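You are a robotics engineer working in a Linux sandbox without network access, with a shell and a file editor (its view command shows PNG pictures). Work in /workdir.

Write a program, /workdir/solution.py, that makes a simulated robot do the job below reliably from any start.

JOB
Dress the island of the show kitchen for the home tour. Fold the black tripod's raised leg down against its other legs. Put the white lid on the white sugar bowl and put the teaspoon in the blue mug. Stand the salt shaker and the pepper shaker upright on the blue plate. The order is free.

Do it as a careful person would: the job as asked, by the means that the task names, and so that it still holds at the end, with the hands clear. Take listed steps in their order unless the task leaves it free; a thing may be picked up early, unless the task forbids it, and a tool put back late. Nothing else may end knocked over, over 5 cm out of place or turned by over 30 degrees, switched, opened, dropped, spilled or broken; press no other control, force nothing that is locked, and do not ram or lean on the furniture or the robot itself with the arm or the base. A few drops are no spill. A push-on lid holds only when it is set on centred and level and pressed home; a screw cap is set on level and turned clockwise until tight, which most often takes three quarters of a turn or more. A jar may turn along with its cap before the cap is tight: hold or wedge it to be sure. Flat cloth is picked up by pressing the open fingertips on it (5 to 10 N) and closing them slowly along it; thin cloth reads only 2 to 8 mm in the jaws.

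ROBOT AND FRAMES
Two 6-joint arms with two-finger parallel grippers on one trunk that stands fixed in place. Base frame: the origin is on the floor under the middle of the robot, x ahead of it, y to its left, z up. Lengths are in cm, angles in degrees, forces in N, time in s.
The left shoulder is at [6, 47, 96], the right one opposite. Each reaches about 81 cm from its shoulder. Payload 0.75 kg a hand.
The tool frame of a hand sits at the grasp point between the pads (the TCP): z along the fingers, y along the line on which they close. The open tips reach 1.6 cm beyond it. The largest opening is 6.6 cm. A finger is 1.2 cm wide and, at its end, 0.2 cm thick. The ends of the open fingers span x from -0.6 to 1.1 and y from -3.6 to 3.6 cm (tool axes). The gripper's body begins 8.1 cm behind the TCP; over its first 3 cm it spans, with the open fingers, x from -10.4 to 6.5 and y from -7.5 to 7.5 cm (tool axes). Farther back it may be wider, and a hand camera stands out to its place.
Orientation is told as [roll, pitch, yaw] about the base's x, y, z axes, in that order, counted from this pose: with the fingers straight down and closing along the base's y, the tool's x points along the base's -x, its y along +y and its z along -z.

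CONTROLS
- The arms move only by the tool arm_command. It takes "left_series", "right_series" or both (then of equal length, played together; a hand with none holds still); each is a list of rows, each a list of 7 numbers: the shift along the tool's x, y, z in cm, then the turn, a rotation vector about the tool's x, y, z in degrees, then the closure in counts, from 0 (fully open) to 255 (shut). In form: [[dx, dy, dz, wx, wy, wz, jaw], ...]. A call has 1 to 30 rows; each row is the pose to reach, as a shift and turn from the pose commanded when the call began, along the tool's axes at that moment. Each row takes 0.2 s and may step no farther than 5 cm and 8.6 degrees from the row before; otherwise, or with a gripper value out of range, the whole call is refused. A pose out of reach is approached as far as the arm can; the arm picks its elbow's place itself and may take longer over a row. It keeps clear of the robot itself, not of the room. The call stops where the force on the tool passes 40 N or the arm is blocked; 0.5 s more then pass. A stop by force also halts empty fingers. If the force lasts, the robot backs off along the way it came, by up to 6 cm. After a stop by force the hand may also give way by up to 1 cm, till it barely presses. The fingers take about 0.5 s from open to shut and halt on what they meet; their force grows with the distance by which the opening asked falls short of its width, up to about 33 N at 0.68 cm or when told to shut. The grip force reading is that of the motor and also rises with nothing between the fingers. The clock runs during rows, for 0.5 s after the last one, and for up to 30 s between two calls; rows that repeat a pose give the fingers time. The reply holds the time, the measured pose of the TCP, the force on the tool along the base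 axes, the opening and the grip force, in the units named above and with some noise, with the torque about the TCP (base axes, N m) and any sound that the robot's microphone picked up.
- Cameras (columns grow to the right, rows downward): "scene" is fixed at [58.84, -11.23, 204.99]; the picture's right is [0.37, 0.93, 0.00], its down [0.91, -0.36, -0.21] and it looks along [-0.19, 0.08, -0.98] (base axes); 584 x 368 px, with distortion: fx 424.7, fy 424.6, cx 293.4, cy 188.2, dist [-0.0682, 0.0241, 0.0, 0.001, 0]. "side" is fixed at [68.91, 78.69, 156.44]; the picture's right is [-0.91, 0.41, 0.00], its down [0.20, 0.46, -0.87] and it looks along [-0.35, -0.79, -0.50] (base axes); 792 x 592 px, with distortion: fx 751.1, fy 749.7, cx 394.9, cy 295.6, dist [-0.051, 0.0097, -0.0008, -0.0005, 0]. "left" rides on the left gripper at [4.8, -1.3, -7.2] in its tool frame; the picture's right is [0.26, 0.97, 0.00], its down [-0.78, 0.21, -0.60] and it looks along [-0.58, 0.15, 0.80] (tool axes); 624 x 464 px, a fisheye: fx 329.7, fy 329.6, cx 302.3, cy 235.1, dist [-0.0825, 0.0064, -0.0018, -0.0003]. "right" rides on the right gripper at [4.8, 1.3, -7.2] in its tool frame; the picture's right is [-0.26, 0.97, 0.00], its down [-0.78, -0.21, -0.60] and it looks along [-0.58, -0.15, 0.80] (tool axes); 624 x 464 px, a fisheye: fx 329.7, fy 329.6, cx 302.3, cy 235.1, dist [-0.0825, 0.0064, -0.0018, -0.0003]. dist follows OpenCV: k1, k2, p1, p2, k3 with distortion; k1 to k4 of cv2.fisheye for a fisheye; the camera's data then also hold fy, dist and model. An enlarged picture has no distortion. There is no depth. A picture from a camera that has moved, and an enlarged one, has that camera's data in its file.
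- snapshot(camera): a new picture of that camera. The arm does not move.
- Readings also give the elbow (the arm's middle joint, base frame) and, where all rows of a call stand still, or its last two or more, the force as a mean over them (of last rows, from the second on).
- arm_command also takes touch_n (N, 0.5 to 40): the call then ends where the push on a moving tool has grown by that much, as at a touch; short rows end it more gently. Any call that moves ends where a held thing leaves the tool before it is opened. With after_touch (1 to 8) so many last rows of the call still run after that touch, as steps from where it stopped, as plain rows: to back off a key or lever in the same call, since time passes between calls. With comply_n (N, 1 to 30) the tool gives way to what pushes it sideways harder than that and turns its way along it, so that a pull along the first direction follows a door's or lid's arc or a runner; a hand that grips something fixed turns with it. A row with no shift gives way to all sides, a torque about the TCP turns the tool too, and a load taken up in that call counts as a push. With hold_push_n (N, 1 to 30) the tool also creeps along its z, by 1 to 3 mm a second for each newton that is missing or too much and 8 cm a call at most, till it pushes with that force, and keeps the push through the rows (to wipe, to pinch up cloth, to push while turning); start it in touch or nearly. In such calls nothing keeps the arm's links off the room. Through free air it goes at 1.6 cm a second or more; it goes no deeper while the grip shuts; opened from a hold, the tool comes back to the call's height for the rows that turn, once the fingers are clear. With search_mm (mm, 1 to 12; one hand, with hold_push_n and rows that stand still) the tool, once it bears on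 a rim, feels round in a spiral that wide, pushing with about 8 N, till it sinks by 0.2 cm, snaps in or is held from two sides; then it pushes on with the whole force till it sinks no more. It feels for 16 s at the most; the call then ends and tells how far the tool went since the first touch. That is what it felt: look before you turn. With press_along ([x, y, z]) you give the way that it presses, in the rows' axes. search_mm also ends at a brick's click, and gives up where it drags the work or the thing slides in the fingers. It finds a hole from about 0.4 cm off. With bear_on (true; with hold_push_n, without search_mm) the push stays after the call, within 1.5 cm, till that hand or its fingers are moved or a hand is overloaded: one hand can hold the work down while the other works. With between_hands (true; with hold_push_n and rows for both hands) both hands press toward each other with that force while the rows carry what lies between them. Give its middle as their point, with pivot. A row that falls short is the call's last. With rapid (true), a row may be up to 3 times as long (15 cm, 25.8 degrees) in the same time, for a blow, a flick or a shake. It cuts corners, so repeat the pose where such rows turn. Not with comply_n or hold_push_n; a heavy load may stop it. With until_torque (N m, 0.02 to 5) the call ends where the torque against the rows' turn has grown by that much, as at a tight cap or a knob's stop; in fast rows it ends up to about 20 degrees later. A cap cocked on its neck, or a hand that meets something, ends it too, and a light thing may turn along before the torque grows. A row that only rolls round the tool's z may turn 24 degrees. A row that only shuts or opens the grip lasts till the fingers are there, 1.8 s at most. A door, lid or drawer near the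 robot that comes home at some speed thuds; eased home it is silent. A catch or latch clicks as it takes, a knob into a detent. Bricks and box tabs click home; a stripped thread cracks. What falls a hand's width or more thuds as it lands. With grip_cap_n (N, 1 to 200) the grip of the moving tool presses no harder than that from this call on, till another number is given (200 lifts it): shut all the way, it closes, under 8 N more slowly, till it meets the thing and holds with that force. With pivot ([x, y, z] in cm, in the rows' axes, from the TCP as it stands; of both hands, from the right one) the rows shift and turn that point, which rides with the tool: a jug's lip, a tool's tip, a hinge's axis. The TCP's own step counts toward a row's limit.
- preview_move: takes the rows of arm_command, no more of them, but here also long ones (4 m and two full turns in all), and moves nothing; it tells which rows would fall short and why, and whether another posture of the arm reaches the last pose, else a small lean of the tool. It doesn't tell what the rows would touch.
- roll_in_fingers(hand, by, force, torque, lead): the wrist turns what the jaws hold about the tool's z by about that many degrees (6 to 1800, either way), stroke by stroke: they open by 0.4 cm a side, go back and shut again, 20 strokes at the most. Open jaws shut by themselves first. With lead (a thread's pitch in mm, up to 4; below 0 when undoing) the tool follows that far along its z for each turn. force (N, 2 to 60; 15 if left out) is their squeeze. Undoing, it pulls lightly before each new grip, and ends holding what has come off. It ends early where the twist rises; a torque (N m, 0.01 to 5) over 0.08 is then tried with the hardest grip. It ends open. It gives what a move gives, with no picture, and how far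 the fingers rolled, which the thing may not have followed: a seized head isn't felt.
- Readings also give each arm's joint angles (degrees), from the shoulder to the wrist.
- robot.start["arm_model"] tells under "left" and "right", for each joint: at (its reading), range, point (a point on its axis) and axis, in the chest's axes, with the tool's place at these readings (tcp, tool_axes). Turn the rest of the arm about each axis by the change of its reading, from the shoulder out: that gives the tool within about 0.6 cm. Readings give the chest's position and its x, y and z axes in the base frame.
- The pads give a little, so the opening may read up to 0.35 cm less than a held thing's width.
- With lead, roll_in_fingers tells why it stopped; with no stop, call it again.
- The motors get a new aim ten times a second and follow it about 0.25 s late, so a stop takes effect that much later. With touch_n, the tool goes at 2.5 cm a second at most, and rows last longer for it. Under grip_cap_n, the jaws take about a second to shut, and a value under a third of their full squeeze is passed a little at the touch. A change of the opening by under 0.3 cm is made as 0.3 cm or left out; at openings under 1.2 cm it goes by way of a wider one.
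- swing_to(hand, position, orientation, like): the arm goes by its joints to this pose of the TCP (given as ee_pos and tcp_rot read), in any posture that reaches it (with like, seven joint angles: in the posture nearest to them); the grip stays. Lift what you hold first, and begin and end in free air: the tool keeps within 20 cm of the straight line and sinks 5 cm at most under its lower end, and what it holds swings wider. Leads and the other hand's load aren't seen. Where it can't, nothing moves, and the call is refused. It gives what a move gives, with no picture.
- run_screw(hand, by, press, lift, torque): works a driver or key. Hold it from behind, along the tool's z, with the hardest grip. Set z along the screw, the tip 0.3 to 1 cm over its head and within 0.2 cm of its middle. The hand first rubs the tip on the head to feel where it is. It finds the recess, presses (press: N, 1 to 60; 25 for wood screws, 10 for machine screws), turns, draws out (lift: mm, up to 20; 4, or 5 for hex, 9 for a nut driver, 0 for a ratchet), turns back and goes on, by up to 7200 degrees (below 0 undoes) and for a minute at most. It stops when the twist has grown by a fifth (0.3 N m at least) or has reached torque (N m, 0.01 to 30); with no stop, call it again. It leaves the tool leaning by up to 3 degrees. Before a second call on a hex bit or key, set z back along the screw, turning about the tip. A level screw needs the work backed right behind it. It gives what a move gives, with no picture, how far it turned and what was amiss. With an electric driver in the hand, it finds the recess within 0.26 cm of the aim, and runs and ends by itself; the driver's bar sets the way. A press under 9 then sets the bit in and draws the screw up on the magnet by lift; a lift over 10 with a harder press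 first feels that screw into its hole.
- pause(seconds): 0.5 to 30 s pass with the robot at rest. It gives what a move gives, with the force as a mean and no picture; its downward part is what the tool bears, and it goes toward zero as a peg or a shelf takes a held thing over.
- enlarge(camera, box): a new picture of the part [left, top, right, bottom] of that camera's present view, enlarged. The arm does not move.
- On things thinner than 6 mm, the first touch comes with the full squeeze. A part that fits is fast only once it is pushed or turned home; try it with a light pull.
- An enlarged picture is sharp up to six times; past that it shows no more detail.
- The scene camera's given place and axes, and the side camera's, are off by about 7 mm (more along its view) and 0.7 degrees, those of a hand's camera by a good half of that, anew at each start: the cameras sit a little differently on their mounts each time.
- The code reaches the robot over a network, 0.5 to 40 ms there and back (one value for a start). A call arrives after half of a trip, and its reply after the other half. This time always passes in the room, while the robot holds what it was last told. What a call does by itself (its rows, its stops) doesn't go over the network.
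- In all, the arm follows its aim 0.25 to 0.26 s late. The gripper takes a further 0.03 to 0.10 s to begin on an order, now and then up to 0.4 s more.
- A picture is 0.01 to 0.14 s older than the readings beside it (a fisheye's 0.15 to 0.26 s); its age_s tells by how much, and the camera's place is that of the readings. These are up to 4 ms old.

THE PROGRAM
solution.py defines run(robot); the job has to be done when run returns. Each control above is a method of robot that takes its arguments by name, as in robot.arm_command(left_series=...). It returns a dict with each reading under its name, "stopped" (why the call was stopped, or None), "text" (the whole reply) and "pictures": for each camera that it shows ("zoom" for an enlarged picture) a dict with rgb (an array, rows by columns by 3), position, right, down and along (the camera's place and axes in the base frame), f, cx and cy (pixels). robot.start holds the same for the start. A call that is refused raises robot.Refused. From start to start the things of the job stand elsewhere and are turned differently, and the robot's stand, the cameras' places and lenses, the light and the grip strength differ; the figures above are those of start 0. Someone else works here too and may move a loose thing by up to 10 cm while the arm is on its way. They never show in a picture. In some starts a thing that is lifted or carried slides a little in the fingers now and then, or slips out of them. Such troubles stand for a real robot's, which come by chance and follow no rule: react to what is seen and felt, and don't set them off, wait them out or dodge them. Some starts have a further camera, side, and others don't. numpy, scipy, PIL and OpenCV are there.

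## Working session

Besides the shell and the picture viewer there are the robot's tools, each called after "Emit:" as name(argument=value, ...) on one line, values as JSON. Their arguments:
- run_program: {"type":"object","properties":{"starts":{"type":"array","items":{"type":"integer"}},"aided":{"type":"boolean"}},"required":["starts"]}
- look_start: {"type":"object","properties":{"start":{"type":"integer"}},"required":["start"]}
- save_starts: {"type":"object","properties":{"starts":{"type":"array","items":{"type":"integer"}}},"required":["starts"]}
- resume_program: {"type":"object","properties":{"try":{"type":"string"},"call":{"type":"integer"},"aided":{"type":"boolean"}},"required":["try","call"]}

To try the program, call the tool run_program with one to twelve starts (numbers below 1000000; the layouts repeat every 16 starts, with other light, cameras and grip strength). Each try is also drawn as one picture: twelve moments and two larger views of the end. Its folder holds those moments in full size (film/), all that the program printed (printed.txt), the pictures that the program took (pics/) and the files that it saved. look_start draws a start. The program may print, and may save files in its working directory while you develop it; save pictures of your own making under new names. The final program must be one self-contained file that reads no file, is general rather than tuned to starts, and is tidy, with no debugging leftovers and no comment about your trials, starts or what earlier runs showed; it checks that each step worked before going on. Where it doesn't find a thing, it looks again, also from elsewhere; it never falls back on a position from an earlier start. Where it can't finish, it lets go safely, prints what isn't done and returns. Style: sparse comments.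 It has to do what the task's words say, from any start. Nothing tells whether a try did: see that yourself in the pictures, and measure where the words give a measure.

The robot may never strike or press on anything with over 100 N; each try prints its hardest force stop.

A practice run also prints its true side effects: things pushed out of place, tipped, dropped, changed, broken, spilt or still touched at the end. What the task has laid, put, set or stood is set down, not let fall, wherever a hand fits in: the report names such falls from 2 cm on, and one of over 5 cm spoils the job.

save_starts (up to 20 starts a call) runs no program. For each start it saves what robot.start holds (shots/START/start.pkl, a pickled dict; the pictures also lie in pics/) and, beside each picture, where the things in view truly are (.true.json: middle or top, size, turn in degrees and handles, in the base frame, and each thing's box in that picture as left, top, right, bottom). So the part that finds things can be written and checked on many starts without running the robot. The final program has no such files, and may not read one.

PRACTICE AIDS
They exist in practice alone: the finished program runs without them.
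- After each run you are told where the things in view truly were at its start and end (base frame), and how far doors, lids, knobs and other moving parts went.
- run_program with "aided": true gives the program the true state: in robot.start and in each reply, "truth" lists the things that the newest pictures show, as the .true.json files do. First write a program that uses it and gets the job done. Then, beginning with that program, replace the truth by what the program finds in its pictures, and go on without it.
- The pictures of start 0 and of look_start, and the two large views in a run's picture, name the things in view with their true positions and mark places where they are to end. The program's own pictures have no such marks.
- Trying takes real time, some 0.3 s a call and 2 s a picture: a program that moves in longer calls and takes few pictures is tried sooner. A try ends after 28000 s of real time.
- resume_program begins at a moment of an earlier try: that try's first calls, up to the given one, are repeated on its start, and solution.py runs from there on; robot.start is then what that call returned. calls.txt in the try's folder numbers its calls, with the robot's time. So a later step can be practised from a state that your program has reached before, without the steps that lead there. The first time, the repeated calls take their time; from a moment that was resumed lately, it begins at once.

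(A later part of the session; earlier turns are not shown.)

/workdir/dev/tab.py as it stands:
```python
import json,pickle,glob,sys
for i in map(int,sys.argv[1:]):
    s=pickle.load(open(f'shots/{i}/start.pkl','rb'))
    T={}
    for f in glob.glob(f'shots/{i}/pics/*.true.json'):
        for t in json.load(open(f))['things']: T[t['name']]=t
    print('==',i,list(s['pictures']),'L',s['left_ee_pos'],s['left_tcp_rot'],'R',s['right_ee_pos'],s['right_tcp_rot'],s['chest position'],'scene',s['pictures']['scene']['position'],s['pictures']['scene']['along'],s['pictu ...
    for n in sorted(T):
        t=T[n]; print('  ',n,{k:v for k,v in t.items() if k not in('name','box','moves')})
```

```bash
cd /workdir; python3 dev/tab.py 8 9 10 11 12 13 14 15; python3 -c "
import pickle,numpy as np,cv2
ims=[]
for i in range(16):
    s=pickle.load(open(f'shots/{i}/start.pkl','rb'))
    im=s['pictures']['scene']['rgb'][:,:,::-1].copy()
    im=cv2.resize(im,(584,368)); cv2.putText(im,str(i),(5,25),0,0.9,(0,255,255),2); ims.append(im)
for k in range(2):
  cv2.imwrite(f'dev/scenes{k}.png',np.vstack([np.hstack(ims[k*8+r*2:k*8+r*2+2]) for r in range(4)]))
"
```

```text
== 8 ['scene', 'right', 'left', 'side'] L [30.12, 47.02, 119.22] [-0.1, 0.4, 0.2] R [25.51, -13.89, 119.68] [-0.5, 0.3, 0.1] [-0.0, 0.0, 96.0] scene [ 69.61  13.29 198.2 ] [-0.3304 -0.073  -0.941 ] 373.9 (368, 584, 3)
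   first tripod leg {'centre': [35.4, -3.5, 93.0], 'handles': [[31.7, -3.4, 92.6]], 'axis': [0.09, -0.3, -0.95], 'pivot': [44.8, -3.7, 93.9], 'now': 7.7, 'shut_open': [0.0, 52.0]}
   mug {'centre': [50.1, -35.3, 96.2], 'size': [11.6, 7.8, 9.5], 'yaw': -121.0, 'tilt': 0, 'foot_top_z': [91.5, 101.0], 'handles': [[47.4, -40.0, 97.0]]}
   pepper shaker {'centre': [44.4, 13.5, 95.9], 'size': [4.2, 4.2, 8.8], 'yaw': -33.0, 'tilt': 0, 'foot_top_z': [91.5, 100.3]}
   phone tripod {'centre': [54.1, -4.0, 94.8], 'size': [3.9, 3.9, 19.2], 'yaw': 97.0, 'tilt': 87, 'foot_top_z': [92.4, 97.3]}
   salt shaker {'centre': [42.3, 33.7, 95.9], 'size': [4.2, 4.2, 8.8], 'yaw': 169.0, 'tilt': 0, 'foot_top_z': [91.5, 100.3]}
   second tripod leg {'centre': [35.8, -7.8, 92.8], 'handles': [[32.1, -8.3, 92.6]], 'axis': [0.02, -0.53, 0.85], 'pivot': [45.1, -6.3, 93.5], 'now': 2.2, 'shut_open': [0.0, 52.0]}
   side plate {'top': [62.5, 22.4, 92.1], 'size': [11.7, 11.7], 'yaw': -60.0}
   sugar bowl {'centre': [68.4, -19.2, 94.7], 'size': [8.9, 8.9, 6.5], 'yaw': 34.0, 'tilt': 0, 'foot_top_z': [91.5, 98.0]}
   sugar bowl lid {'centre': [44.0, -18.0, 93.3], 'size': [7.8, 7.8, 3.6], 'yaw': -90.0, 'tilt': 0, 'foot_top_z': [91.5, 95.1], 'handles': [[44.0, -18.0, 94.7]]}
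   teaspoon {'centre': [38.4, -36.0, 92.2], 'size': [14.0, 2.9, 1.4], 'yaw': -112.0, 'tilt': 0, 'foot_top_z': [91.5, 92.9], 'handles': [[39.1, -34.2, 92.2]]}
   third tripod leg {'centre': [38.1, -7.3, 102.1], 'handles': [[35.4, -8.1, 104.5]], 'axis': [-0.12, 0.98, 0.17], 'pivot': [44.9, -5.3, 95.8], 'now': 45.0, 'shut_open': [0.0, 52.0]}
   tripod extension {'centre': [59.0, -3.5, 95.1], 'handles': [[64.8, -2.8, 95.4]], 'axis': [0.99, 0.11, 0.05], 'now': 0.0, 'shut_open': [0.0, 15.0]}
== 9 ['scene', 'right', 'left', 'side'] L [26.04, 12.74, 119.69] [0.4, 0.4, -0.2] R [30.06, -46.99, 115.85] [0.1, 0.3, 0.1] [-0.01, -0.0, 96.0] scene [ 45.43  -0.21 201.06] [-0.0782 -0.0158 -0.9968] 373.0 (368, 584, 3)
   dial {'centre': [62.5, -55.0, 96.3], 'axis': [0.0, 0.0, -1.0], 'pivot': [62.5, -55.0, 95.4], 'now': 0.0, 'shut_open': [0.0, 355.0]}
   first tripod leg {'centre': [35.4, -3.5, 93.0], 'handles': [[31.7, -3.4, 92.6]], 'axis': [0.09, -0.3, -0.95], 'pivot': [44.8, -3.7, 93.9], 'now': 7.7, 'shut_open': [0.0, 52.0]}
   kitchen timer {'centre': [62.5, -55.0, 93.2], 'size': [6.2, 6.2, 3.4], 'yaw': -90.0, 'tilt': 0, 'foot_top_z': [91.5, 94.9]}
   mug {'centre': [52.5, -31.1, 96.2], 'size': [11.6, 7.8, 9.5], 'yaw': -81.0, 'tilt': 0, 'foot_top_z': [91.5, 101.0], 'handles': [[53.3, -36.4, 97.0]]}
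   mug blue {'top': [52.2, -29.3, 92.2], 'size': [5.1, 5.1], 'yaw': -81.0}
   pepper shaker {'centre': [40.7, 18.6, 95.9], 'size': [4.2, 4.2, 8.8], 'yaw': -20.0, 'tilt': 0, 'foot_top_z': [91.5, 100.3]}
   phone tripod {'centre': [54.1, -4.0, 94.8], 'size': [3.9, 3.9, 19.2], 'yaw': 97.0, 'tilt': 87, 'foot_top_z': [92.4, 97.3]}
   price card {'centre': [62.5, -71.0, 96.2], 'size': [17.0, 7.0, 9.4], 'yaw': -93.0, 'tilt': 0, 'foot_top_z': [91.5, 100.9]}
   salt shaker {'centre': [41.7, 32.0, 95.9], 'size': [4.2, 4.2, 8.8], 'yaw': -134.0, 'tilt': 0, 'foot_top_z': [91.5, 100.3]}
   second tripod leg {'centre': [35.8, -7.8, 92.8], 'handles': [[32.1, -8.3, 92.6]], 'axis': [0.02, -0.53, 0.85], 'pivot': [45.1, -6.3, 93.5], 'now': 2.2, 'shut_open': [0.0, 52.0]}
   side plate {'top': [57.8, 28.4, 92.1], 'size': [11.7, 11.7], 'yaw': 103.0}
   sugar bowl {'centre': [70.4, -16.9, 94.7], 'size': [8.9, 8.9, 6.5], 'yaw': -168.0, 'tilt': 0, 'foot_top_z': [91.5, 98.0]}
   sugar bowl lid {'centre': [44.8, -15.6, 93.3], 'size': [7.8, 7.8, 3.6], 'yaw': -124.0, 'tilt': 0, 'foot_top_z': [91.5, 95.1], 'handles': [[44.8, -15.6, 94.7]]}
   teaspoon {'centre': [38.1, -33.6, 92.2], 'size': [14.0, 2.9, 1.4], 'yaw': 30.0, 'tilt': 0, 'foot_top_z': [91.5, 92.9], 'handles': [[36.4, -34.6, 92.2]]}
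   third tripod leg {'centre': [38.1, -7.3, 102.1], 'handles': [[35.4, -8.1, 104.5]], 'axis': [-0.12, 0.98, 0.17], 'pivot': [44.9, -5.3, 95.8], 'now': 45.0, 'shut_open': [0.0, 52.0]}
   tripod extension {'centre': [59.0, -3.5, 95.1], 'handles': [[64.8, -2.8, 95.4]], 'axis': [0.99, 0.11, 0.05], 'now': 0.0, 'shut_open': [0.0, 15.0]}
== 10 ['scene', 'right', 'left', 'side'] L [30.11, 47.03, 119.24] [0.0, 0.4, -0.1] R [25.2, -14.4, 119.68] [-0.6, 0.3, 0.0] [-0.0, -0.0, 96.0] scene [ 41.03  -2.24 201.78] [ 0.0549  0.0147 -0.9984] 300.3 (368, 584, 3)
   first tripod leg {'centre': [35.4, -3.5, 93.0], 'handles': [[31.7, -3.4, 92.6]], 'axis': [0.09, -0.3, -0.95], 'pivot': [44.8, -3.7, 93.9], 'now': 7.7, 'shut_open': [0.0, 52.0]}
   mug {'centre': [53.0, -32.8, 96.2], 'size': [11.6, 7.8, 9.5], 'yaw': -90.0, 'tilt': 0, 'foot_top_z': [91.5, 101.0], 'handles': [[53.0, -38.2, 97.0]]}
   mug blue {'top': [53.0, -31.0, 92.2], 'size': [5.1, 5.1], 'yaw': -90.0}
   pepper shaker {'centre': [43.6, 12.1, 95.9], 'size': [4.2, 4.2, 8.8], 'yaw': -8.0, 'tilt': 0, 'foot_top_z': [91.5, 100.3]}
   phone tripod {'centre': [54.1, -4.0, 94.8], 'size': [3.9, 3.9, 19.2], 'yaw': 97.0, 'tilt': 87, 'foot_top_z': [92.4, 97.3]}
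   salt shaker {'centre': [41.6, 21.2, 95.9], 'size': [4.2, 4.2, 8.8], 'yaw': 165.0, 'tilt': 0, 'foot_top_z': [91.5, 100.3]}
   second tripod leg {'centre': [35.8, -7.8, 92.8], 'handles': [[32.1, -8.3, 92.6]], 'axis': [0.02, -0.53, 0.85], 'pivot': [45.1, -6.3, 93.5], 'now': 2.2, 'shut_open': [0.0, 52.0]}
   side plate {'top': [62.3, 28.8, 92.1], 'size': [11.7, 11.7], 'yaw': 162.0}
   sugar bowl {'centre': [69.0, -19.6, 94.7], 'size': [8.9, 8.9, 6.5], 'yaw': 167.0, 'tilt': 0, 'foot_top_z': [91.5, 98.0]}
   sugar bowl lid {'centre': [57.1, -16.1, 93.3], 'size': [7.8, 7.8, 3.6], 'yaw': 14.0, 'tilt': 0, 'foot_top_z': [91.5, 95.1], 'handles': [[57.1, -16.1, 94.7]]}
   teaspoon {'centre': [41.9, -29.9, 92.2], 'size': [14.0, 2.9, 1.4], 'yaw': 125.0, 'tilt': 0, 'foot_top_z': [91.5, 92.9], 'handles': [[43.0, -31.5, 92.2]]}
   third tripod leg {'centre': [38.1, -7.3, 102.1], 'handles': [[35.4, -8.1, 104.5]], 'axis': [-0.12, 0.98, 0.17], 'pivot': [44.9, -5.3, 95.8], 'now': 45.0, 'shut_open': [0.0, 52.0]}
   tripod extension {'centre': [59.0, -3.5, 95.1], 'handles': [[64.8, -2.8, 95.4]], 'axis': [0.99, 0.11, 0.05], 'now': 0.0, 'shut_open': [0.0, 15.0]}
== 11 ['scene', 'right', 'left', 'side'] L [25.75, 13.36, 119.75] [0.4, 0.3, 0.0] R [30.07, -47.03, 115.8] [0.0, 0.4, 0.1] [0.01, -0.02, 96.0] scene [ 22.58  17.39 198.6 ] [ 0.2039 -0.232  -0.9511] 344.6 (368, 584, 3)
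   dial {'centre': [62.5, -45.0, 96.3], 'axis': [0.0, 0.0, -1.0], 'pivot': [62.5, -45.0, 95.4], 'now': 0.0, 'shut_open': [0.0, 355.0]}
   first tripod leg {'centre': [35.4, 6.5, 93.0], 'handles': [[31.7, 6.6, 92.6]], 'axis': [0.09, -0.3, -0.95], 'pivot': [44.8, 6.3, 93.9], 'now': 7.7, 'shut_open': [0.0, 52.0]}
   kitchen timer {'centre': [62.5, -45.0, 93.2], 'size': [6.2, 6.2, 3.4], 'yaw': -90.0, 'tilt': 0, 'foot_top_z': [91.5, 94.9]}
   mug {'centre': [51.5, -30.8, 96.2], 'size': [11.6, 7.8, 9.5], 'yaw': -97.0, 'tilt': 0, 'foot_top_z': [91.5, 101.0], 'handles': [[50.8, -36.1, 97.0]]}
   pepper shaker {'centre': [40.5, 28.1, 95.9], 'size': [4.2, 4.2, 8.8], 'yaw': 58.0, 'tilt': 0, 'foot_top_z': [91.5, 100.3]}
   phone tripod {'centre': [54.1, 6.0, 94.8], 'size': [3.9, 3.9, 19.2], 'yaw': 97.0, 'tilt': 87, 'foot_top_z': [92.4, 97.3]}
   price card {'centre': [62.5, -61.0, 96.2], 'size': [17.0, 7.0, 9.4], 'yaw': -93.0, 'tilt': 0, 'foot_top_z': [91.5, 100.9]}
   salt shaker {'centre': [40.4, 36.7, 95.9], 'size': [4.2, 4.2, 8.8], 'yaw': -152.0, 'tilt': 0, 'foot_top_z': [91.5, 100.3]}
   second tripod leg {'centre': [35.8, 2.2, 92.8], 'handles': [[32.1, 1.7, 92.6]], 'axis': [0.02, -0.53, 0.85], 'pivot': [45.1, 3.7, 93.5], 'now': 2.2, 'shut_open': [0.0, 52.0]}
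   side plate {'top': [60.4, 20.9, 92.1], 'size': [11.7, 11.7], 'yaw': 178.0}
   sugar bowl {'centre': [63.1, -11.1, 94.7], 'size': [8.9, 8.9, 6.5], 'yaw': -91.0, 'tilt': 0, 'foot_top_z': [91.5, 98.0]}
   sugar bowl lid {'centre': [37.3, -7.4, 93.3], 'size': [7.8, 7.8, 3.6], 'yaw': 18.0, 'tilt': 0, 'foot_top_z': [91.5, 95.1], 'handles': [[37.3, -7.4, 94.7]]}
   teaspoon {'centre': [44.1, -15.4, 92.2], 'size': [14.0, 2.9, 1.4], 'yaw': -2.0, 'tilt': 0, 'foot_top_z': [91.5, 92.9], 'handles': [[42.2, -15.3, 92.2]]}
   third tripod leg {'centre': [38.1, 2.7, 102.1], 'handles': [[35.4, 1.9, 104.5]], 'axis': [-0.12, 0.98, 0.17], 'pivot': [44.9, 4.7, 95.8], 'now': 45.0, 'shut_open': [0.0, 52.0]}
   tripod extension {'centre': [59.0, 6.5, 95.1], 'handles': [[64.8, 7.2, 95.4]], 'axis': [0.99, 0.11, 0.05], 'now': 0.0, 'shut_open': [0.0, 15.0]}
== 12 ['scene', 'right', 'left', 'side'] L [28.45, 30.73, 119.77] [0.3, 0.4, 0.0] R [30.06, -47.01, 115.82] [0.0, 0.4, -0.2] [0.0, -0.01, 96.01] scene [ 50.35  12.41 210.06] [-0.1131  0.0134 -0.9935] 396.9 (368, 584, 3)
   dial {'centre': [57.5, -30.0, 96.3], 'axis': [0.0, 0.0, -1.0], 'pivot': [57.5, -30.0, 95.4], 'now': 0.0, 'shut_open': [0.0, 355.0]}
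   first tripod leg {'centre': [30.4, 21.5, 93.0], 'handles': [[26.7, 21.6, 92.6]], 'axis': [0.09, -0.3, -0.95], 'pivot': [39.8, 21.3, 93.9], 'now': 7.7, 'shut_open': [0.0, 52.0]}
   kitchen timer {'centre': [57.5, -30.0, 93.2], 'size': [6.2, 6.2, 3.4], 'yaw': -90.0, 'tilt': 0, 'foot_top_z': [91.5, 94.9]}
   lid {'centre': [70.0, -53.0, 112.5], 'size': [3.2, 3.2, 1.3], 'yaw': -90.0, 'tilt': 0, 'foot_top_z': [111.8, 113.1]}
   mug blue {'top': [45.0, -8.7, 92.2], 'size': [5.1, 5.1], 'yaw': -102.0}
   pepper shaker {'centre': [31.1, 35.1, 95.9], 'size': [4.2, 4.2, 8.8], 'yaw': 104.0, 'tilt': 0, 'foot_top_z': [91.5, 100.3]}
   phone tripod {'centre': [49.1, 21.0, 94.8], 'size': [3.9, 3.9, 19.2], 'yaw': 97.0, 'tilt': 87, 'foot_top_z': [92.4, 97.3]}
   price card {'centre': [57.5, -46.0, 96.2], 'size': [17.0, 7.0, 9.4], 'yaw': -93.0, 'tilt': 0, 'foot_top_z': [91.5, 100.9]}
   salt shaker {'centre': [34.3, 46.4, 95.9], 'size': [4.2, 4.2, 8.8], 'yaw': -102.0, 'tilt': 0, 'foot_top_z': [91.5, 100.3]}
   second tripod leg {'centre': [30.8, 17.2, 92.8], 'handles': [[27.1, 16.7, 92.6]], 'axis': [0.02, -0.53, 0.85], 'pivot': [40.1, 18.7, 93.5], 'now': 2.2, 'shut_open': [0.0, 52.0]}
   side plate {'top': [53.6, 49.5, 92.1], 'size': [11.7, 11.7], 'yaw': -48.0}
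   sugar bowl {'centre': [66.3, 8.1, 94.7], 'size': [8.9, 8.9, 6.5], 'yaw': -58.0, 'tilt': 0, 'foot_top_z': [91.5, 98.0]}
   sugar bowl lid {'centre': [36.4, 8.8, 93.3], 'size': [7.8, 7.8, 3.6], 'yaw': -47.0, 'tilt': 0, 'foot_top_z': [91.5, 95.1], 'handles': [[36.4, 8.8, 94.7]]}
   teaspoon {'centre': [32.8, -12.3, 92.2], 'size': [14.0, 2.9, 1.4], 'yaw': 69.0, 'tilt': 0, 'foot_top_z': [91.5, 92.9], 'handles': [[32.1, -14.1, 92.2]]}
   third tripod leg {'centre': [33.1, 17.7, 102.1], 'handles': [[30.4, 16.9, 104.5]], 'axis': [-0.12, 0.98, 0.17], 'pivot': [39.9, 19.7, 95.8], 'now': 45.0, 'shut_open': [0.0, 52.0]}
   tripod extension {'centre': [54.0, 21.5, 95.1], 'handles': [[59.8, 22.2, 95.4]], 'axis': [0.99, 0.11, 0.05], 'now': 0.0, 'shut_open': [0.0, 15.0]}
== 13 ['scene', 'right', 'left', 'side'] L [30.09, 46.97, 119.64] [0.1, 0.3, 0.0] R [26.79, -23.26, 119.79] [-0.4, 0.2, 0.0] [0.01, -0.0, 96.0] scene [ 62.15  -2.63 208.25] [-0.2814 -0.0217 -0.9593] 388.6 (368, 584, 3)
   first tripod leg {'centre': [30.4, -8.5, 93.0], 'handles': [[26.7, -8.4, 92.6]], 'axis': [0.09, -0.3, -0.95], 'pivot': [39.8, -8.7, 93.9], 'now': 7.7, 'shut_open': [0.0, 52.0]}
   mug {'centre': [45.7, -48.7, 96.2], 'size': [11.6, 7.8, 9.5], 'yaw': -62.0, 'tilt': 0, 'foot_top_z': [91.5, 101.0], 'handles': [[48.3, -53.4, 97.0]]}
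   mug blue {'top': [44.9, -47.1, 92.2], 'size': [5.1, 5.1], 'yaw': -62.0}
   pepper shaker {'centre': [34.8, 4.8, 95.9], 'size': [4.2, 4.2, 8.8], 'yaw': 39.0, 'tilt': 0, 'foot_top_z': [91.5, 100.3]}
   phone tripod {'centre': [49.1, -9.0, 94.8], 'size': [3.9, 3.9, 19.2], 'yaw': 97.0, 'tilt': 87, 'foot_top_z': [92.4, 97.3]}
   salt shaker {'centre': [51.3, 24.4, 95.9], 'size': [4.2, 4.2, 8.8], 'yaw': 122.0, 'tilt': 0, 'foot_top_z': [91.5, 100.3]}
   second tripod leg {'centre': [30.8, -12.8, 92.8], 'handles': [[27.1, -13.3, 92.6]], 'axis': [0.02, -0.53, 0.85], 'pivot': [40.1, -11.3, 93.5], 'now': 2.2, 'shut_open': [0.0, 52.0]}
   side plate {'top': [57.0, 6.9, 92.1], 'size': [11.7, 11.7], 'yaw': -11.0}
   sugar bowl {'centre': [54.2, -22.0, 94.7], 'size': [8.9, 8.9, 6.5], 'yaw': -162.0, 'tilt': 0, 'foot_top_z': [91.5, 98.0]}
   sugar bowl lid {'centre': [41.5, -20.6, 93.3], 'size': [7.8, 7.8, 3.6], 'yaw': -116.0, 'tilt': 0, 'foot_top_z': [91.5, 95.1], 'handles': [[41.5, -20.6, 94.7]]}
   teaspoon {'centre': [34.2, -33.1, 92.2], 'size': [14.0, 2.9, 1.4], 'yaw': 27.0, 'tilt': 0, 'foot_top_z': [91.5, 92.9], 'handles': [[32.5, -34.0, 92.2]]}
   third tripod leg {'centre': [33.1, -12.3, 102.1], 'handles': [[30.4, -13.1, 104.5]], 'axis': [-0.12, 0.98, 0.17], 'pivot': [39.9, -10.4, 95.8], 'now': 45.0, 'shut_open': [0.0, 52.0]}
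   tripod extension {'centre': [54.0, -8.5, 95.1], 'handles': [[59.8, -7.8, 95.4]], 'axis': [0.99, 0.11, 0.05], 'now': 0.0, 'shut_open': [0.0, 15.0]}
== 14 ['scene', 'right', 'left', 'side'] L [25.72, 13.43, 119.77] [0.4, 0.4, 0.0] R [25.89, -13.13, 119.68] [-0.6, 0.3, 0.0] [0.0, -0.01, 95.98] scene [ 67.55  13.46 196.69] [-0.3443 -0.1063 -0.9328] 370.2 (368, 584, 3)
   first tripod leg {'centre': [30.4, 1.5, 93.0], 'handles': [[26.7, 1.6, 92.6]], 'axis': [0.09, -0.3, -0.95], 'pivot': [39.8, 1.3, 93.9], 'now': 7.7, 'shut_open': [0.0, 52.0]}
   mug {'centre': [45.9, -29.4, 96.2], 'size': [11.6, 7.8, 9.5], 'yaw': -74.0, 'tilt': 0, 'foot_top_z': [91.5, 101.0], 'handles': [[47.4, -34.6, 97.0]]}
   mug blue {'top': [45.4, -27.7, 92.2], 'size': [5.1, 5.1], 'yaw': -74.0}
   pepper shaker {'centre': [32.4, 19.6, 95.9], 'size': [4.2, 4.2, 8.8], 'yaw': -154.0, 'tilt': 0, 'foot_top_z': [91.5, 100.3]}
   phone tripod {'centre': [49.1, 1.0, 94.8], 'size': [3.9, 3.9, 19.2], 'yaw': 97.0, 'tilt': 87, 'foot_top_z': [92.4, 97.3]}
   salt shaker {'centre': [33.5, 40.6, 95.9], 'size': [4.2, 4.2, 8.8], 'yaw': -51.0, 'tilt': 0, 'foot_top_z': [91.5, 100.3]}
   second tripod leg {'centre': [30.8, -2.8, 92.8], 'handles': [[27.1, -3.3, 92.6]], 'axis': [0.02, -0.53, 0.85], 'pivot': [40.1, -1.3, 93.5], 'now': 2.2, 'shut_open': [0.0, 52.0]}
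   side plate {'centre': [56.3, 29.7, 92.5], 'size': [20.0, 19.7, 2.0], 'yaw': -15.0, 'tilt': 0, 'foot_top_z': [91.5, 93.5]}
   sugar bowl {'centre': [57.5, -13.0, 94.7], 'size': [8.9, 8.9, 6.5], 'yaw': -68.0, 'tilt': 0, 'foot_top_z': [91.5, 98.0]}
   sugar bowl lid {'centre': [42.8, -11.6, 93.3], 'size': [7.8, 7.8, 3.6], 'yaw': 46.0, 'tilt': 0, 'foot_top_z': [91.5, 95.1], 'handles': [[42.8, -11.6, 94.7]]}
   teaspoon {'centre': [31.7, -34.7, 92.2], 'size': [14.0, 2.9, 1.4], 'yaw': 112.0, 'tilt': 0, 'foot_top_z': [91.5, 92.9], 'handles': [[32.4, -36.5, 92.2]]}
   third tripod leg {'centre': [33.1, -2.3, 102.1], 'handles': [[30.4, -3.1, 104.5]], 'axis': [-0.12, 0.98, 0.17], 'pivot': [39.9, -0.3, 95.8], 'now': 45.0, 'shut_open': [0.0, 52.0]}
   tripod extension {'centre': [54.0, 1.5, 95.1], 'handles': [[59.8, 2.2, 95.4]], 'axis': [0.99, 0.11, 0.05], 'now': 0.0, 'shut_open': [0.0, 15.0]}
== 15 ['scene', 'right', 'left', 'side'] L [30.08, 46.97, 119.35] [0.1, 0.3, 0.1] R [25.97, -12.94, 119.68] [-0.6, 0.4, 0.1] [0.0, -0.0, 95.99] scene [ 31.08  14.51 205.29] [ 0.0169 -0.2049 -0.9786] 318.3 (368, 584, 3)
   first tripod leg {'centre': [30.4, 1.5, 93.0], 'handles': [[26.7, 1.6, 92.6]], 'axis': [0.09, -0.3, -0.95], 'pivot': [39.8, 1.3, 93.9], 'now': 7.7, 'shut_open': [0.0, 52.0]}
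   mug {'centre': [43.2, -33.0, 96.2], 'size': [11.6, 7.8, 9.5], 'yaw': 88.0, 'tilt': 0, 'foot_top_z': [91.5, 101.0], 'handles': [[43.4, -27.7, 97.0]]}
   mug blue {'top': [43.2, -34.8, 92.2], 'size': [5.1, 5.1], 'yaw': 88.0}
   pepper shaker {'centre': [36.8, 23.2, 95.9], 'size': [4.2, 4.2, 8.8], 'yaw': -55.0, 'tilt': 0, 'foot_top_z': [91.5, 100.3]}
   phone tripod {'centre': [49.1, 1.0, 94.8], 'size': [3.9, 3.9, 19.2], 'yaw': 97.0, 'tilt': 87, 'foot_top_z': [92.4, 97.3]}
   salt shaker {'centre': [32.1, 30.7, 95.9], 'size': [4.2, 4.2, 8.8], 'yaw': -41.0, 'tilt': 0, 'foot_top_z': [91.5, 100.3]}
   second tripod leg {'centre': [30.8, -2.8, 92.8], 'handles': [[27.1, -3.3, 92.6]], 'axis': [0.02, -0.53, 0.85], 'pivot': [40.1, -1.3, 93.5], 'now': 2.2, 'shut_open': [0.0, 52.0]}
   side plate {'centre': [55.0, 29.7, 92.5], 'size': [20.0, 19.7, 2.0], 'yaw': -25.0, 'tilt': 0, 'foot_top_z': [91.5, 93.5]}
   sugar bowl {'centre': [61.5, -12.2, 94.7], 'size': [8.9, 8.9, 6.5], 'yaw': -109.0, 'tilt': 0, 'foot_top_z': [91.5, 98.0]}
   sugar bowl lid {'centre': [43.5, -11.2, 93.3], 'size': [7.8, 7.8, 3.6], 'yaw': -44.0, 'tilt': 0, 'foot_top_z': [91.5, 95.1], 'handles': [[43.5, -11.2, 94.7]]}
   teaspoon {'centre': [42.2, -21.3, 92.2], 'size': [14.0, 2.9, 1.4], 'yaw': 8.0, 'tilt': 0, 'foot_top_z': [91.5, 92.9], 'handles': [[40.3, -21.6, 92.2]]}
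   third tripod leg {'centre': [33.1, -2.3, 102.1], 'handles': [[30.4, -3.1, 104.5]], 'axis': [-0.12, 0.98, 0.17], 'pivot': [39.9, -0.3, 95.8], 'now': 45.0, 'shut_open': [0.0, 52.0]}
   tripod extension {'centre': [54.0, 1.5, 95.1], 'handles': [[59.8, 2.2, 95.4]], 'axis': [0.99, 0.11, 0.05], 'now': 0.0, 'shut_open': [0.0, 15.0]}
```

View /workdir/dev/scenes0.png

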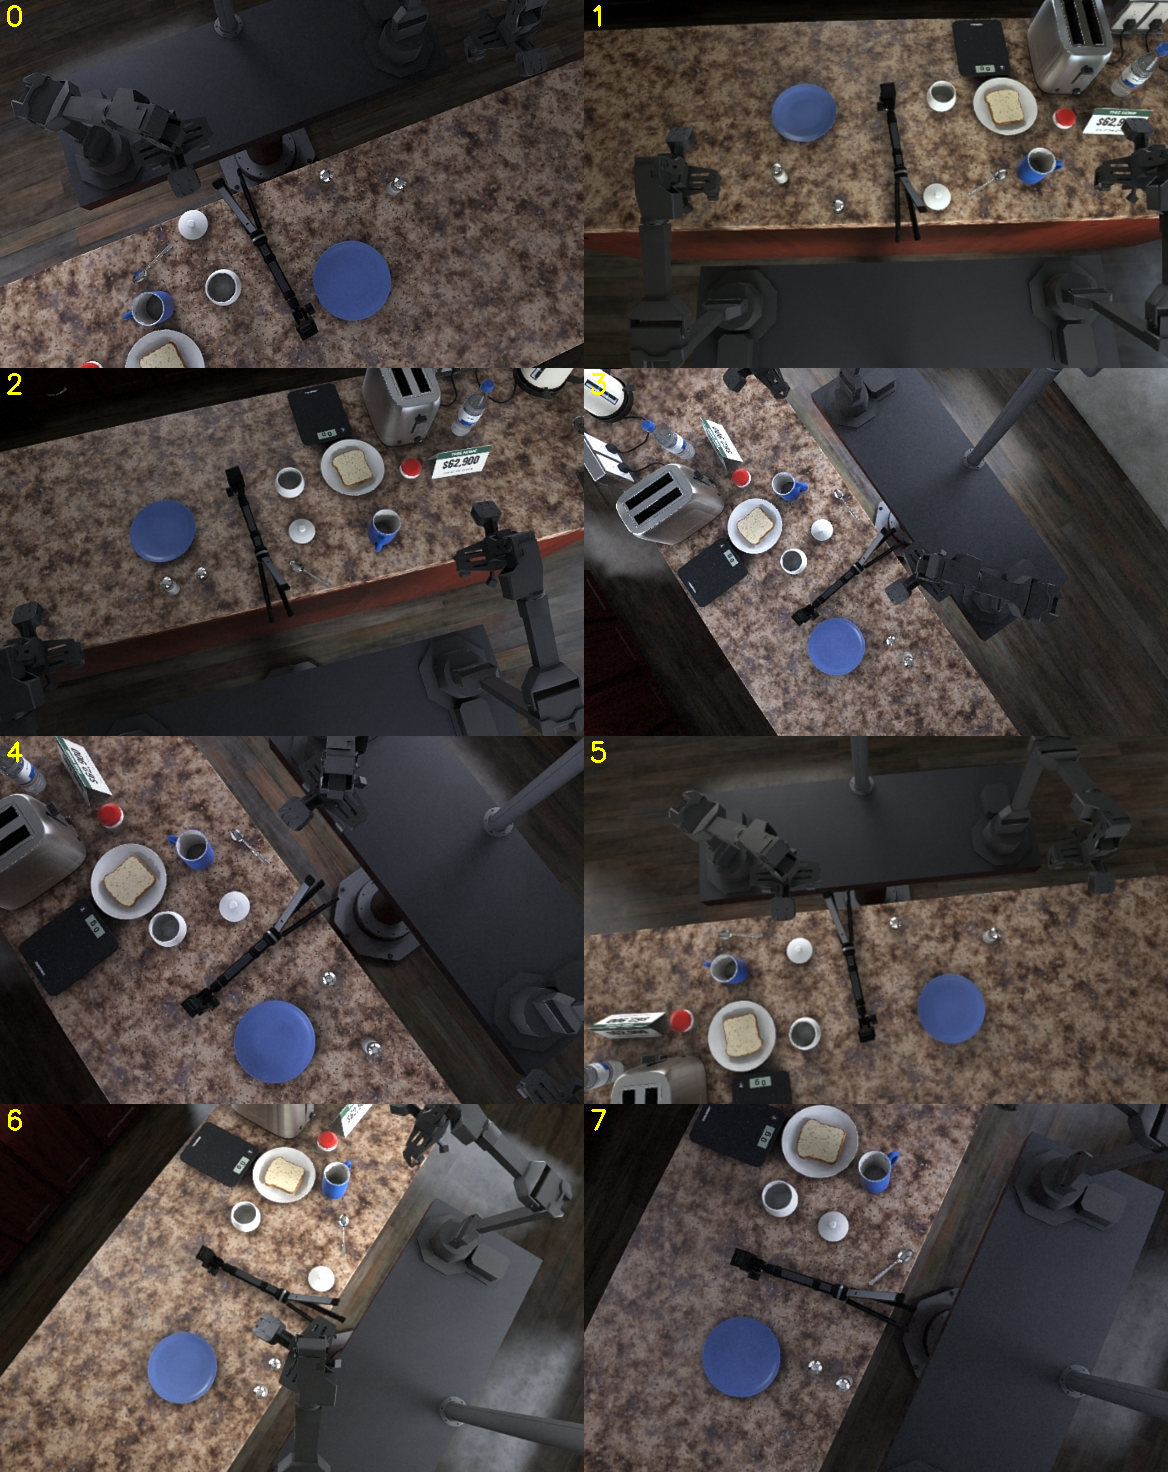

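View /workdir/dev/scenes1.png

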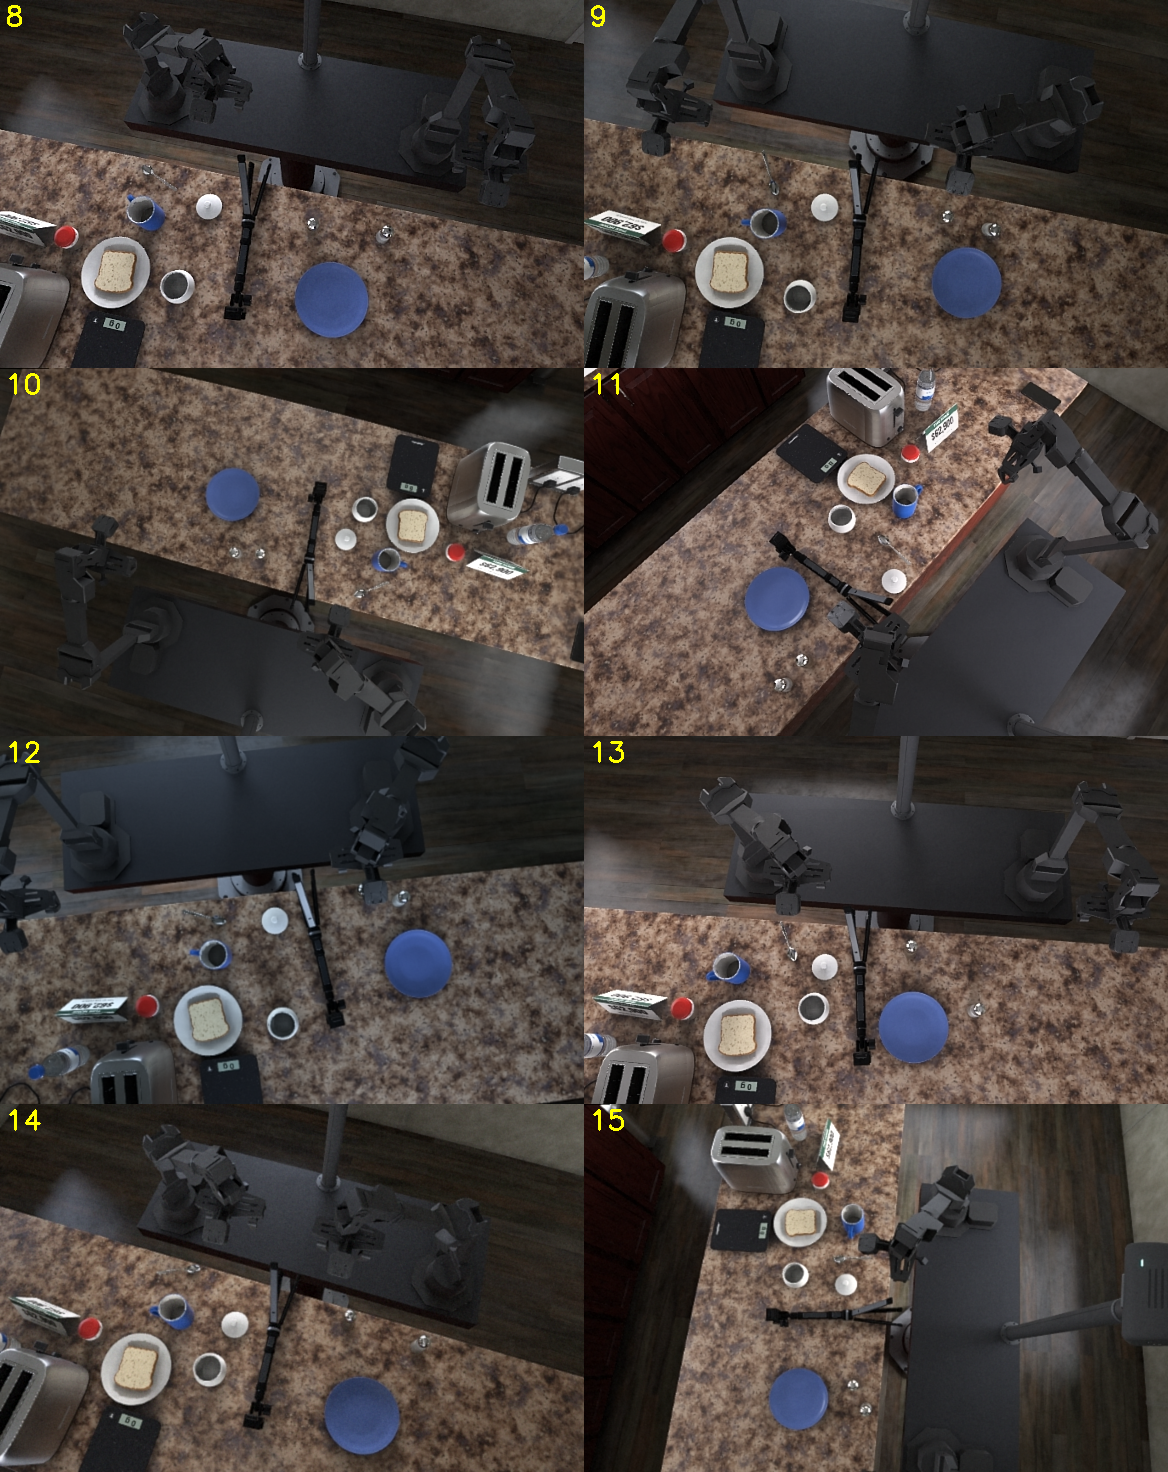

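```bash
cd /workdir; cat > solution.py <<'E'
import time, pickle, numpy as np
def run(robot):
    s=robot.start
    print([t['name'] for t in s['truth']] if isinstance(s['truth'],list) else s['truth'])
    for cam,box in [('side',[160,215,260,345]),('side',[220,235,340,325]),('side',[250,220,410,360]),('side',[70,310,280,420]),('side',[320,360,420,560]),('scene',[110,200,250,335]),('scene',[200,160,330,345]),('right',[210,120,310,210])]:
        t=time.time(); r=robot.enlarge(camera=cam,box=box)
        z=r['pictures']['zoom']
        print(time.time()-t,list(r['pictures']),{k:(v.shape if k=='rgb' else v) for k,v in z.items()}, r.get('clock'))
    print(r['text']); print(list(r))
    t=time.time(); r=robot.arm_command(right_series=[[-1*i,0,0,0,0,0,0] for i in range(1,6)]); print(time.time()-t,list(r),list(r['pictures'])); print(r['text'])
    t=time.time(); r=robot.snapshot(camera='right'); print(time.time()-t,list(r),list(r['pictures'])); print(r['text'])
    t=time.time(); r=robot.preview_move(right_series=[[-60,0,0,0,0,0,0]]); print(time.time()-t,r)
    t=time.time(); r=robot.preview_move(right_series=[[-10,0,0,0,0,0,0]]); print(time.time()-t,r)
    t=time.time(); r=robot.pause(seconds=0.5); print(time.time()-t,r)
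    t=time.time(); r=robot.swing_to(hand='right',position=[40,-30,118],orientation=[0,0,20]); print(time.time()-t,r)
    t=time.time(); r=robot.arm_command(right_series=[[0,0,0,0,0,0,255]],left_series=[[0,0,0,0,0,0,255]]); print(time.time()-t,list(r),list(r['pictures'])); print(r['text'])
    import os; print(os.getcwd(), os.listdir('.'), os.path.exists('/workdir/dev'))
E
```

```text
(no output)
```

Emit:
run_program(starts=[0], aided=true)

```text
start 0: the program ran to its end; ended at 5 s after 15 calls; force stops 0; side effects: none; picture: runs/002_start0/film.png
truly, at the start (base frame, cm): third tripod leg middle [38.1, -17.3, 102.1], turned to 45.0 degrees (shut 0.0, open 52.0); sugar bowl lid middle [36.6, -29.8, 93.3], turned 167.0 degrees; sugar bowl middle [54.8, -27.6, 94.7], turned 173.0 degrees; teaspoon middle [42.0, -42.8, 92.2], turned -65.0 degrees; mug blue top [53.1, -45.0, 92.2], turned -94.0 degrees; pepper shaker middle [38.8, 6.7, 95.9], turned -53.0 degrees; side plate top [65.4, 3.2, 92.1], turned 18.0 degrees; salt shaker middle [47.6, 23.3, 95.9], turned -103.0 degrees; second tripod leg middle [35.8, -17.8, 92.8], turned to 2.2 degrees (shut 0.0, open 52.0); first tripod leg middle [35.4, -13.5, 93.0], turned to 7.7 degrees (shut 0.0, open 52.0); phone tripod middle [54.1, -14.0, 94.8], turned 97.0 degrees; tripod extension middle [59.0, -13.5, 95.1], slid to 0.0 (shut 0.0, open 15.0); mug middle [53.0, -46.8, 96.2], turned -94.0 degrees
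truly, at the end (base frame, cm): third tripod leg middle [38.1, -17.3, 102.1], turned to 45.0 degrees (shut 0.0, open 52.0); sugar bowl lid middle [36.6, -29.8, 93.3], turned 167.0 degrees; sugar bowl middle [54.8, -27.6, 94.7], turned 173.0 degrees; teaspoon middle [42.0, -42.8, 92.2], turned -65.0 degrees; mug blue top [53.1, -45.0, 92.2], turned -94.0 degrees; pepper shaker middle [38.8, 6.7, 95.9], turned -53.0 degrees; side plate top [65.4, 3.2, 92.1], turned 18.0 degrees; salt shaker middle [47.6, 23.3, 95.9], turned -103.0 degrees; second tripod leg middle [35.8, -17.8, 92.8], turned to 2.2 degrees (shut 0.0, open 52.0); first tripod leg middle [35.4, -13.5, 93.0], turned to 7.7 degrees (shut 0.0, open 52.0); mug middle [53.0, -46.8, 96.2], turned -94.0 degrees; phone tripod middle [54.1, -14.0, 94.8], turned 97.0 degrees; tripod extension middle [59.0, -13.5, 95.1], slid to 0.0 (shut 0.0, open 15.0); phone clamp jaw middle [71.3, -12.0, 99.1], slid to -0.0 (shut 0.0, open 2.8); tripod thumb screw middle [67.7, -9.6, 95.6], turned to 0.0 degrees (shut 0.0, open 120.0); tripod head middle [70.3, -12.2, 94.7], turned to 85.0 degrees (shut 0.0, open 85.0)
truly, parts that move: third tripod leg turns from 0 (shut) to 52 (open) degrees: 45 at the start, 45 to 45 on the way, 45 at the end; second tripod leg turns from 0 (shut) to 52 (open) degrees: 2.2 at the start, 2.2 to 2.2 on the way, 2.2 at the end; first tripod leg turns from 0 (shut) to 52 (open) degrees: 7.7 at the start, 7.7 to 7.7 on the way, 7.7 at the end; tripod extension slides from 0 (shut) to 150 (open) mm: 0 at the start, 0 to 0 on the way, 0 at the end; tripod thumb screw turns from 0 (shut) to 120 (open) degrees: 0 at the start, 0 to 0 on the way, 0 at the end; phone clamp jaw slides from 0 (shut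) to 28 (open) mm: -0 at the start, -0 to -0 on the way, -0 at the end; tripod head turns from 0 (shut) to 85 (open) degrees: 85 at the start, 85 to 85 on the way, 85 at the end
-94.0, 'tilt': 0, 'foot_top_z': [91.5, 101.0], 'handles': [[52.6, -52.1, 97.0]]}, {'name': 'phone tripod', 'centre': [54.1, -14.0, 94.8], 'size': [3.9, 3.9, 19.2], 'yaw': 97.0, 'tilt': 87, 'foot_top_z': [92.4, 97.3]}, {'name': 'tripod extension', 'centre': [59.0, -13.5, 95.1], 'handles': [[64.8, -12.8, 95.4]], 'moves': 'slides', 'axis': [0.99, 0.11, 0.05], 'now': 0.0, 'shut_open': [0.0, 15.0]}, {'name': 'phone clamp jaw', 'centre': [71.3, -12.0, 99.1], 'handles': [[70.9, -12.1, 101.5]], 'moves': 'slides', 'axis': [0.03, 0.0, 1.0], 'now': -0.0, 'shut_open': [0.0, 2.8]}, {'name': 'tripod thumb screw', 'centre': [67.7, -9.6, 95.6], 'handles': [[67.7, -9.5, 95.6]], 'moves': 'turns', 'axis': [-0.11, 0.99, 0.0], 'pivot': [67.9, -10.8, 95.6], 'now': 0.0, 'shut_open': [0.0, 120.0]}, {'name': 'tripod head', 'centre': [70.3, -12.2, 94.7], 'handles': [[70.7, -12.1, 96.5]], 'moves': 'turns', 'axis': [0.11, -0.99, 0.0], 'pivot': [68.1, -12.4, 95.6], 'now': 85.0, 'shut_open': [0.0, 85.0]}], 'pictures': {}}
0.6554195880889893 ['stopped', 'text', 'clock', 'left_ee_pos', 'left_tcp_rot', 'left_contact_force', 'left_mean force', 'left_moment', 'left_finger_gap', 'left_grasp_force', 'left_joint angles', 'left_elbow', 'right_ee_pos', 'right_tcp_rot', 'right_contact_force', 'right_mean force', 'right_moment', 'right_finger_gap', 'right_grasp_force', 'right_joint angles', 'right_elbow', "left joints allow a turn about the tool's z of", "right joints allow a turn about the tool's z of", 'chest position', 'chest axes', 'truth', 'pictures'] []
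clock: 5.5
left_ee_pos: [30.09, 46.97, 119.49]
left_tcp_rot: [0.2, 0.3, 0.1]
left_contact_force: [0.2, 2.0, -0.4]
left_mean force: [-1.16, 1.08, -1.48]
left_moment: [-0.06, -0.04, -0.06]
left_finger_gap: 0.0
left_grasp_force: 25.9
left_joint angles: [0.2, -16.5, 0.0, 80.8, -0.2, 116.1, 0.2]
left_elbow: [3.19, 47.01, 126.49]
right_ee_pos: [40.03, -29.98, 117.85]
right_tcp_rot: [0.0, 0.4, 20.0]
right_contact_force: [2.4, 2.3, 8.1]
right_mean force: [0.06, 1.05, 5.43]
right_moment: [-0.23, 0.29, -0.02]
right_finger_gap: 0.0
right_grasp_force: 25.7
right_joint angles: [26.6, 10.5, 0.0, 52.9, 0.1, 117.0, 6.6]
right_elbow: [16.09, -41.9, 124.42]
left joints allow a turn about the tool's z of: [170.0, -170.0]
right joints allow a turn about the tool's z of: [160.0, -180.0]
chest position: [0.01, -0.01, 96.01]
chest axes: [[1.0, 0.0, 0.0], [0.0, 1.0, 0.0], [0.0, 0.0, 1.0]]
/workdir/runs/002_start0 ['.link', 'solution.py', 'printed.txt', 'pics'] True
```

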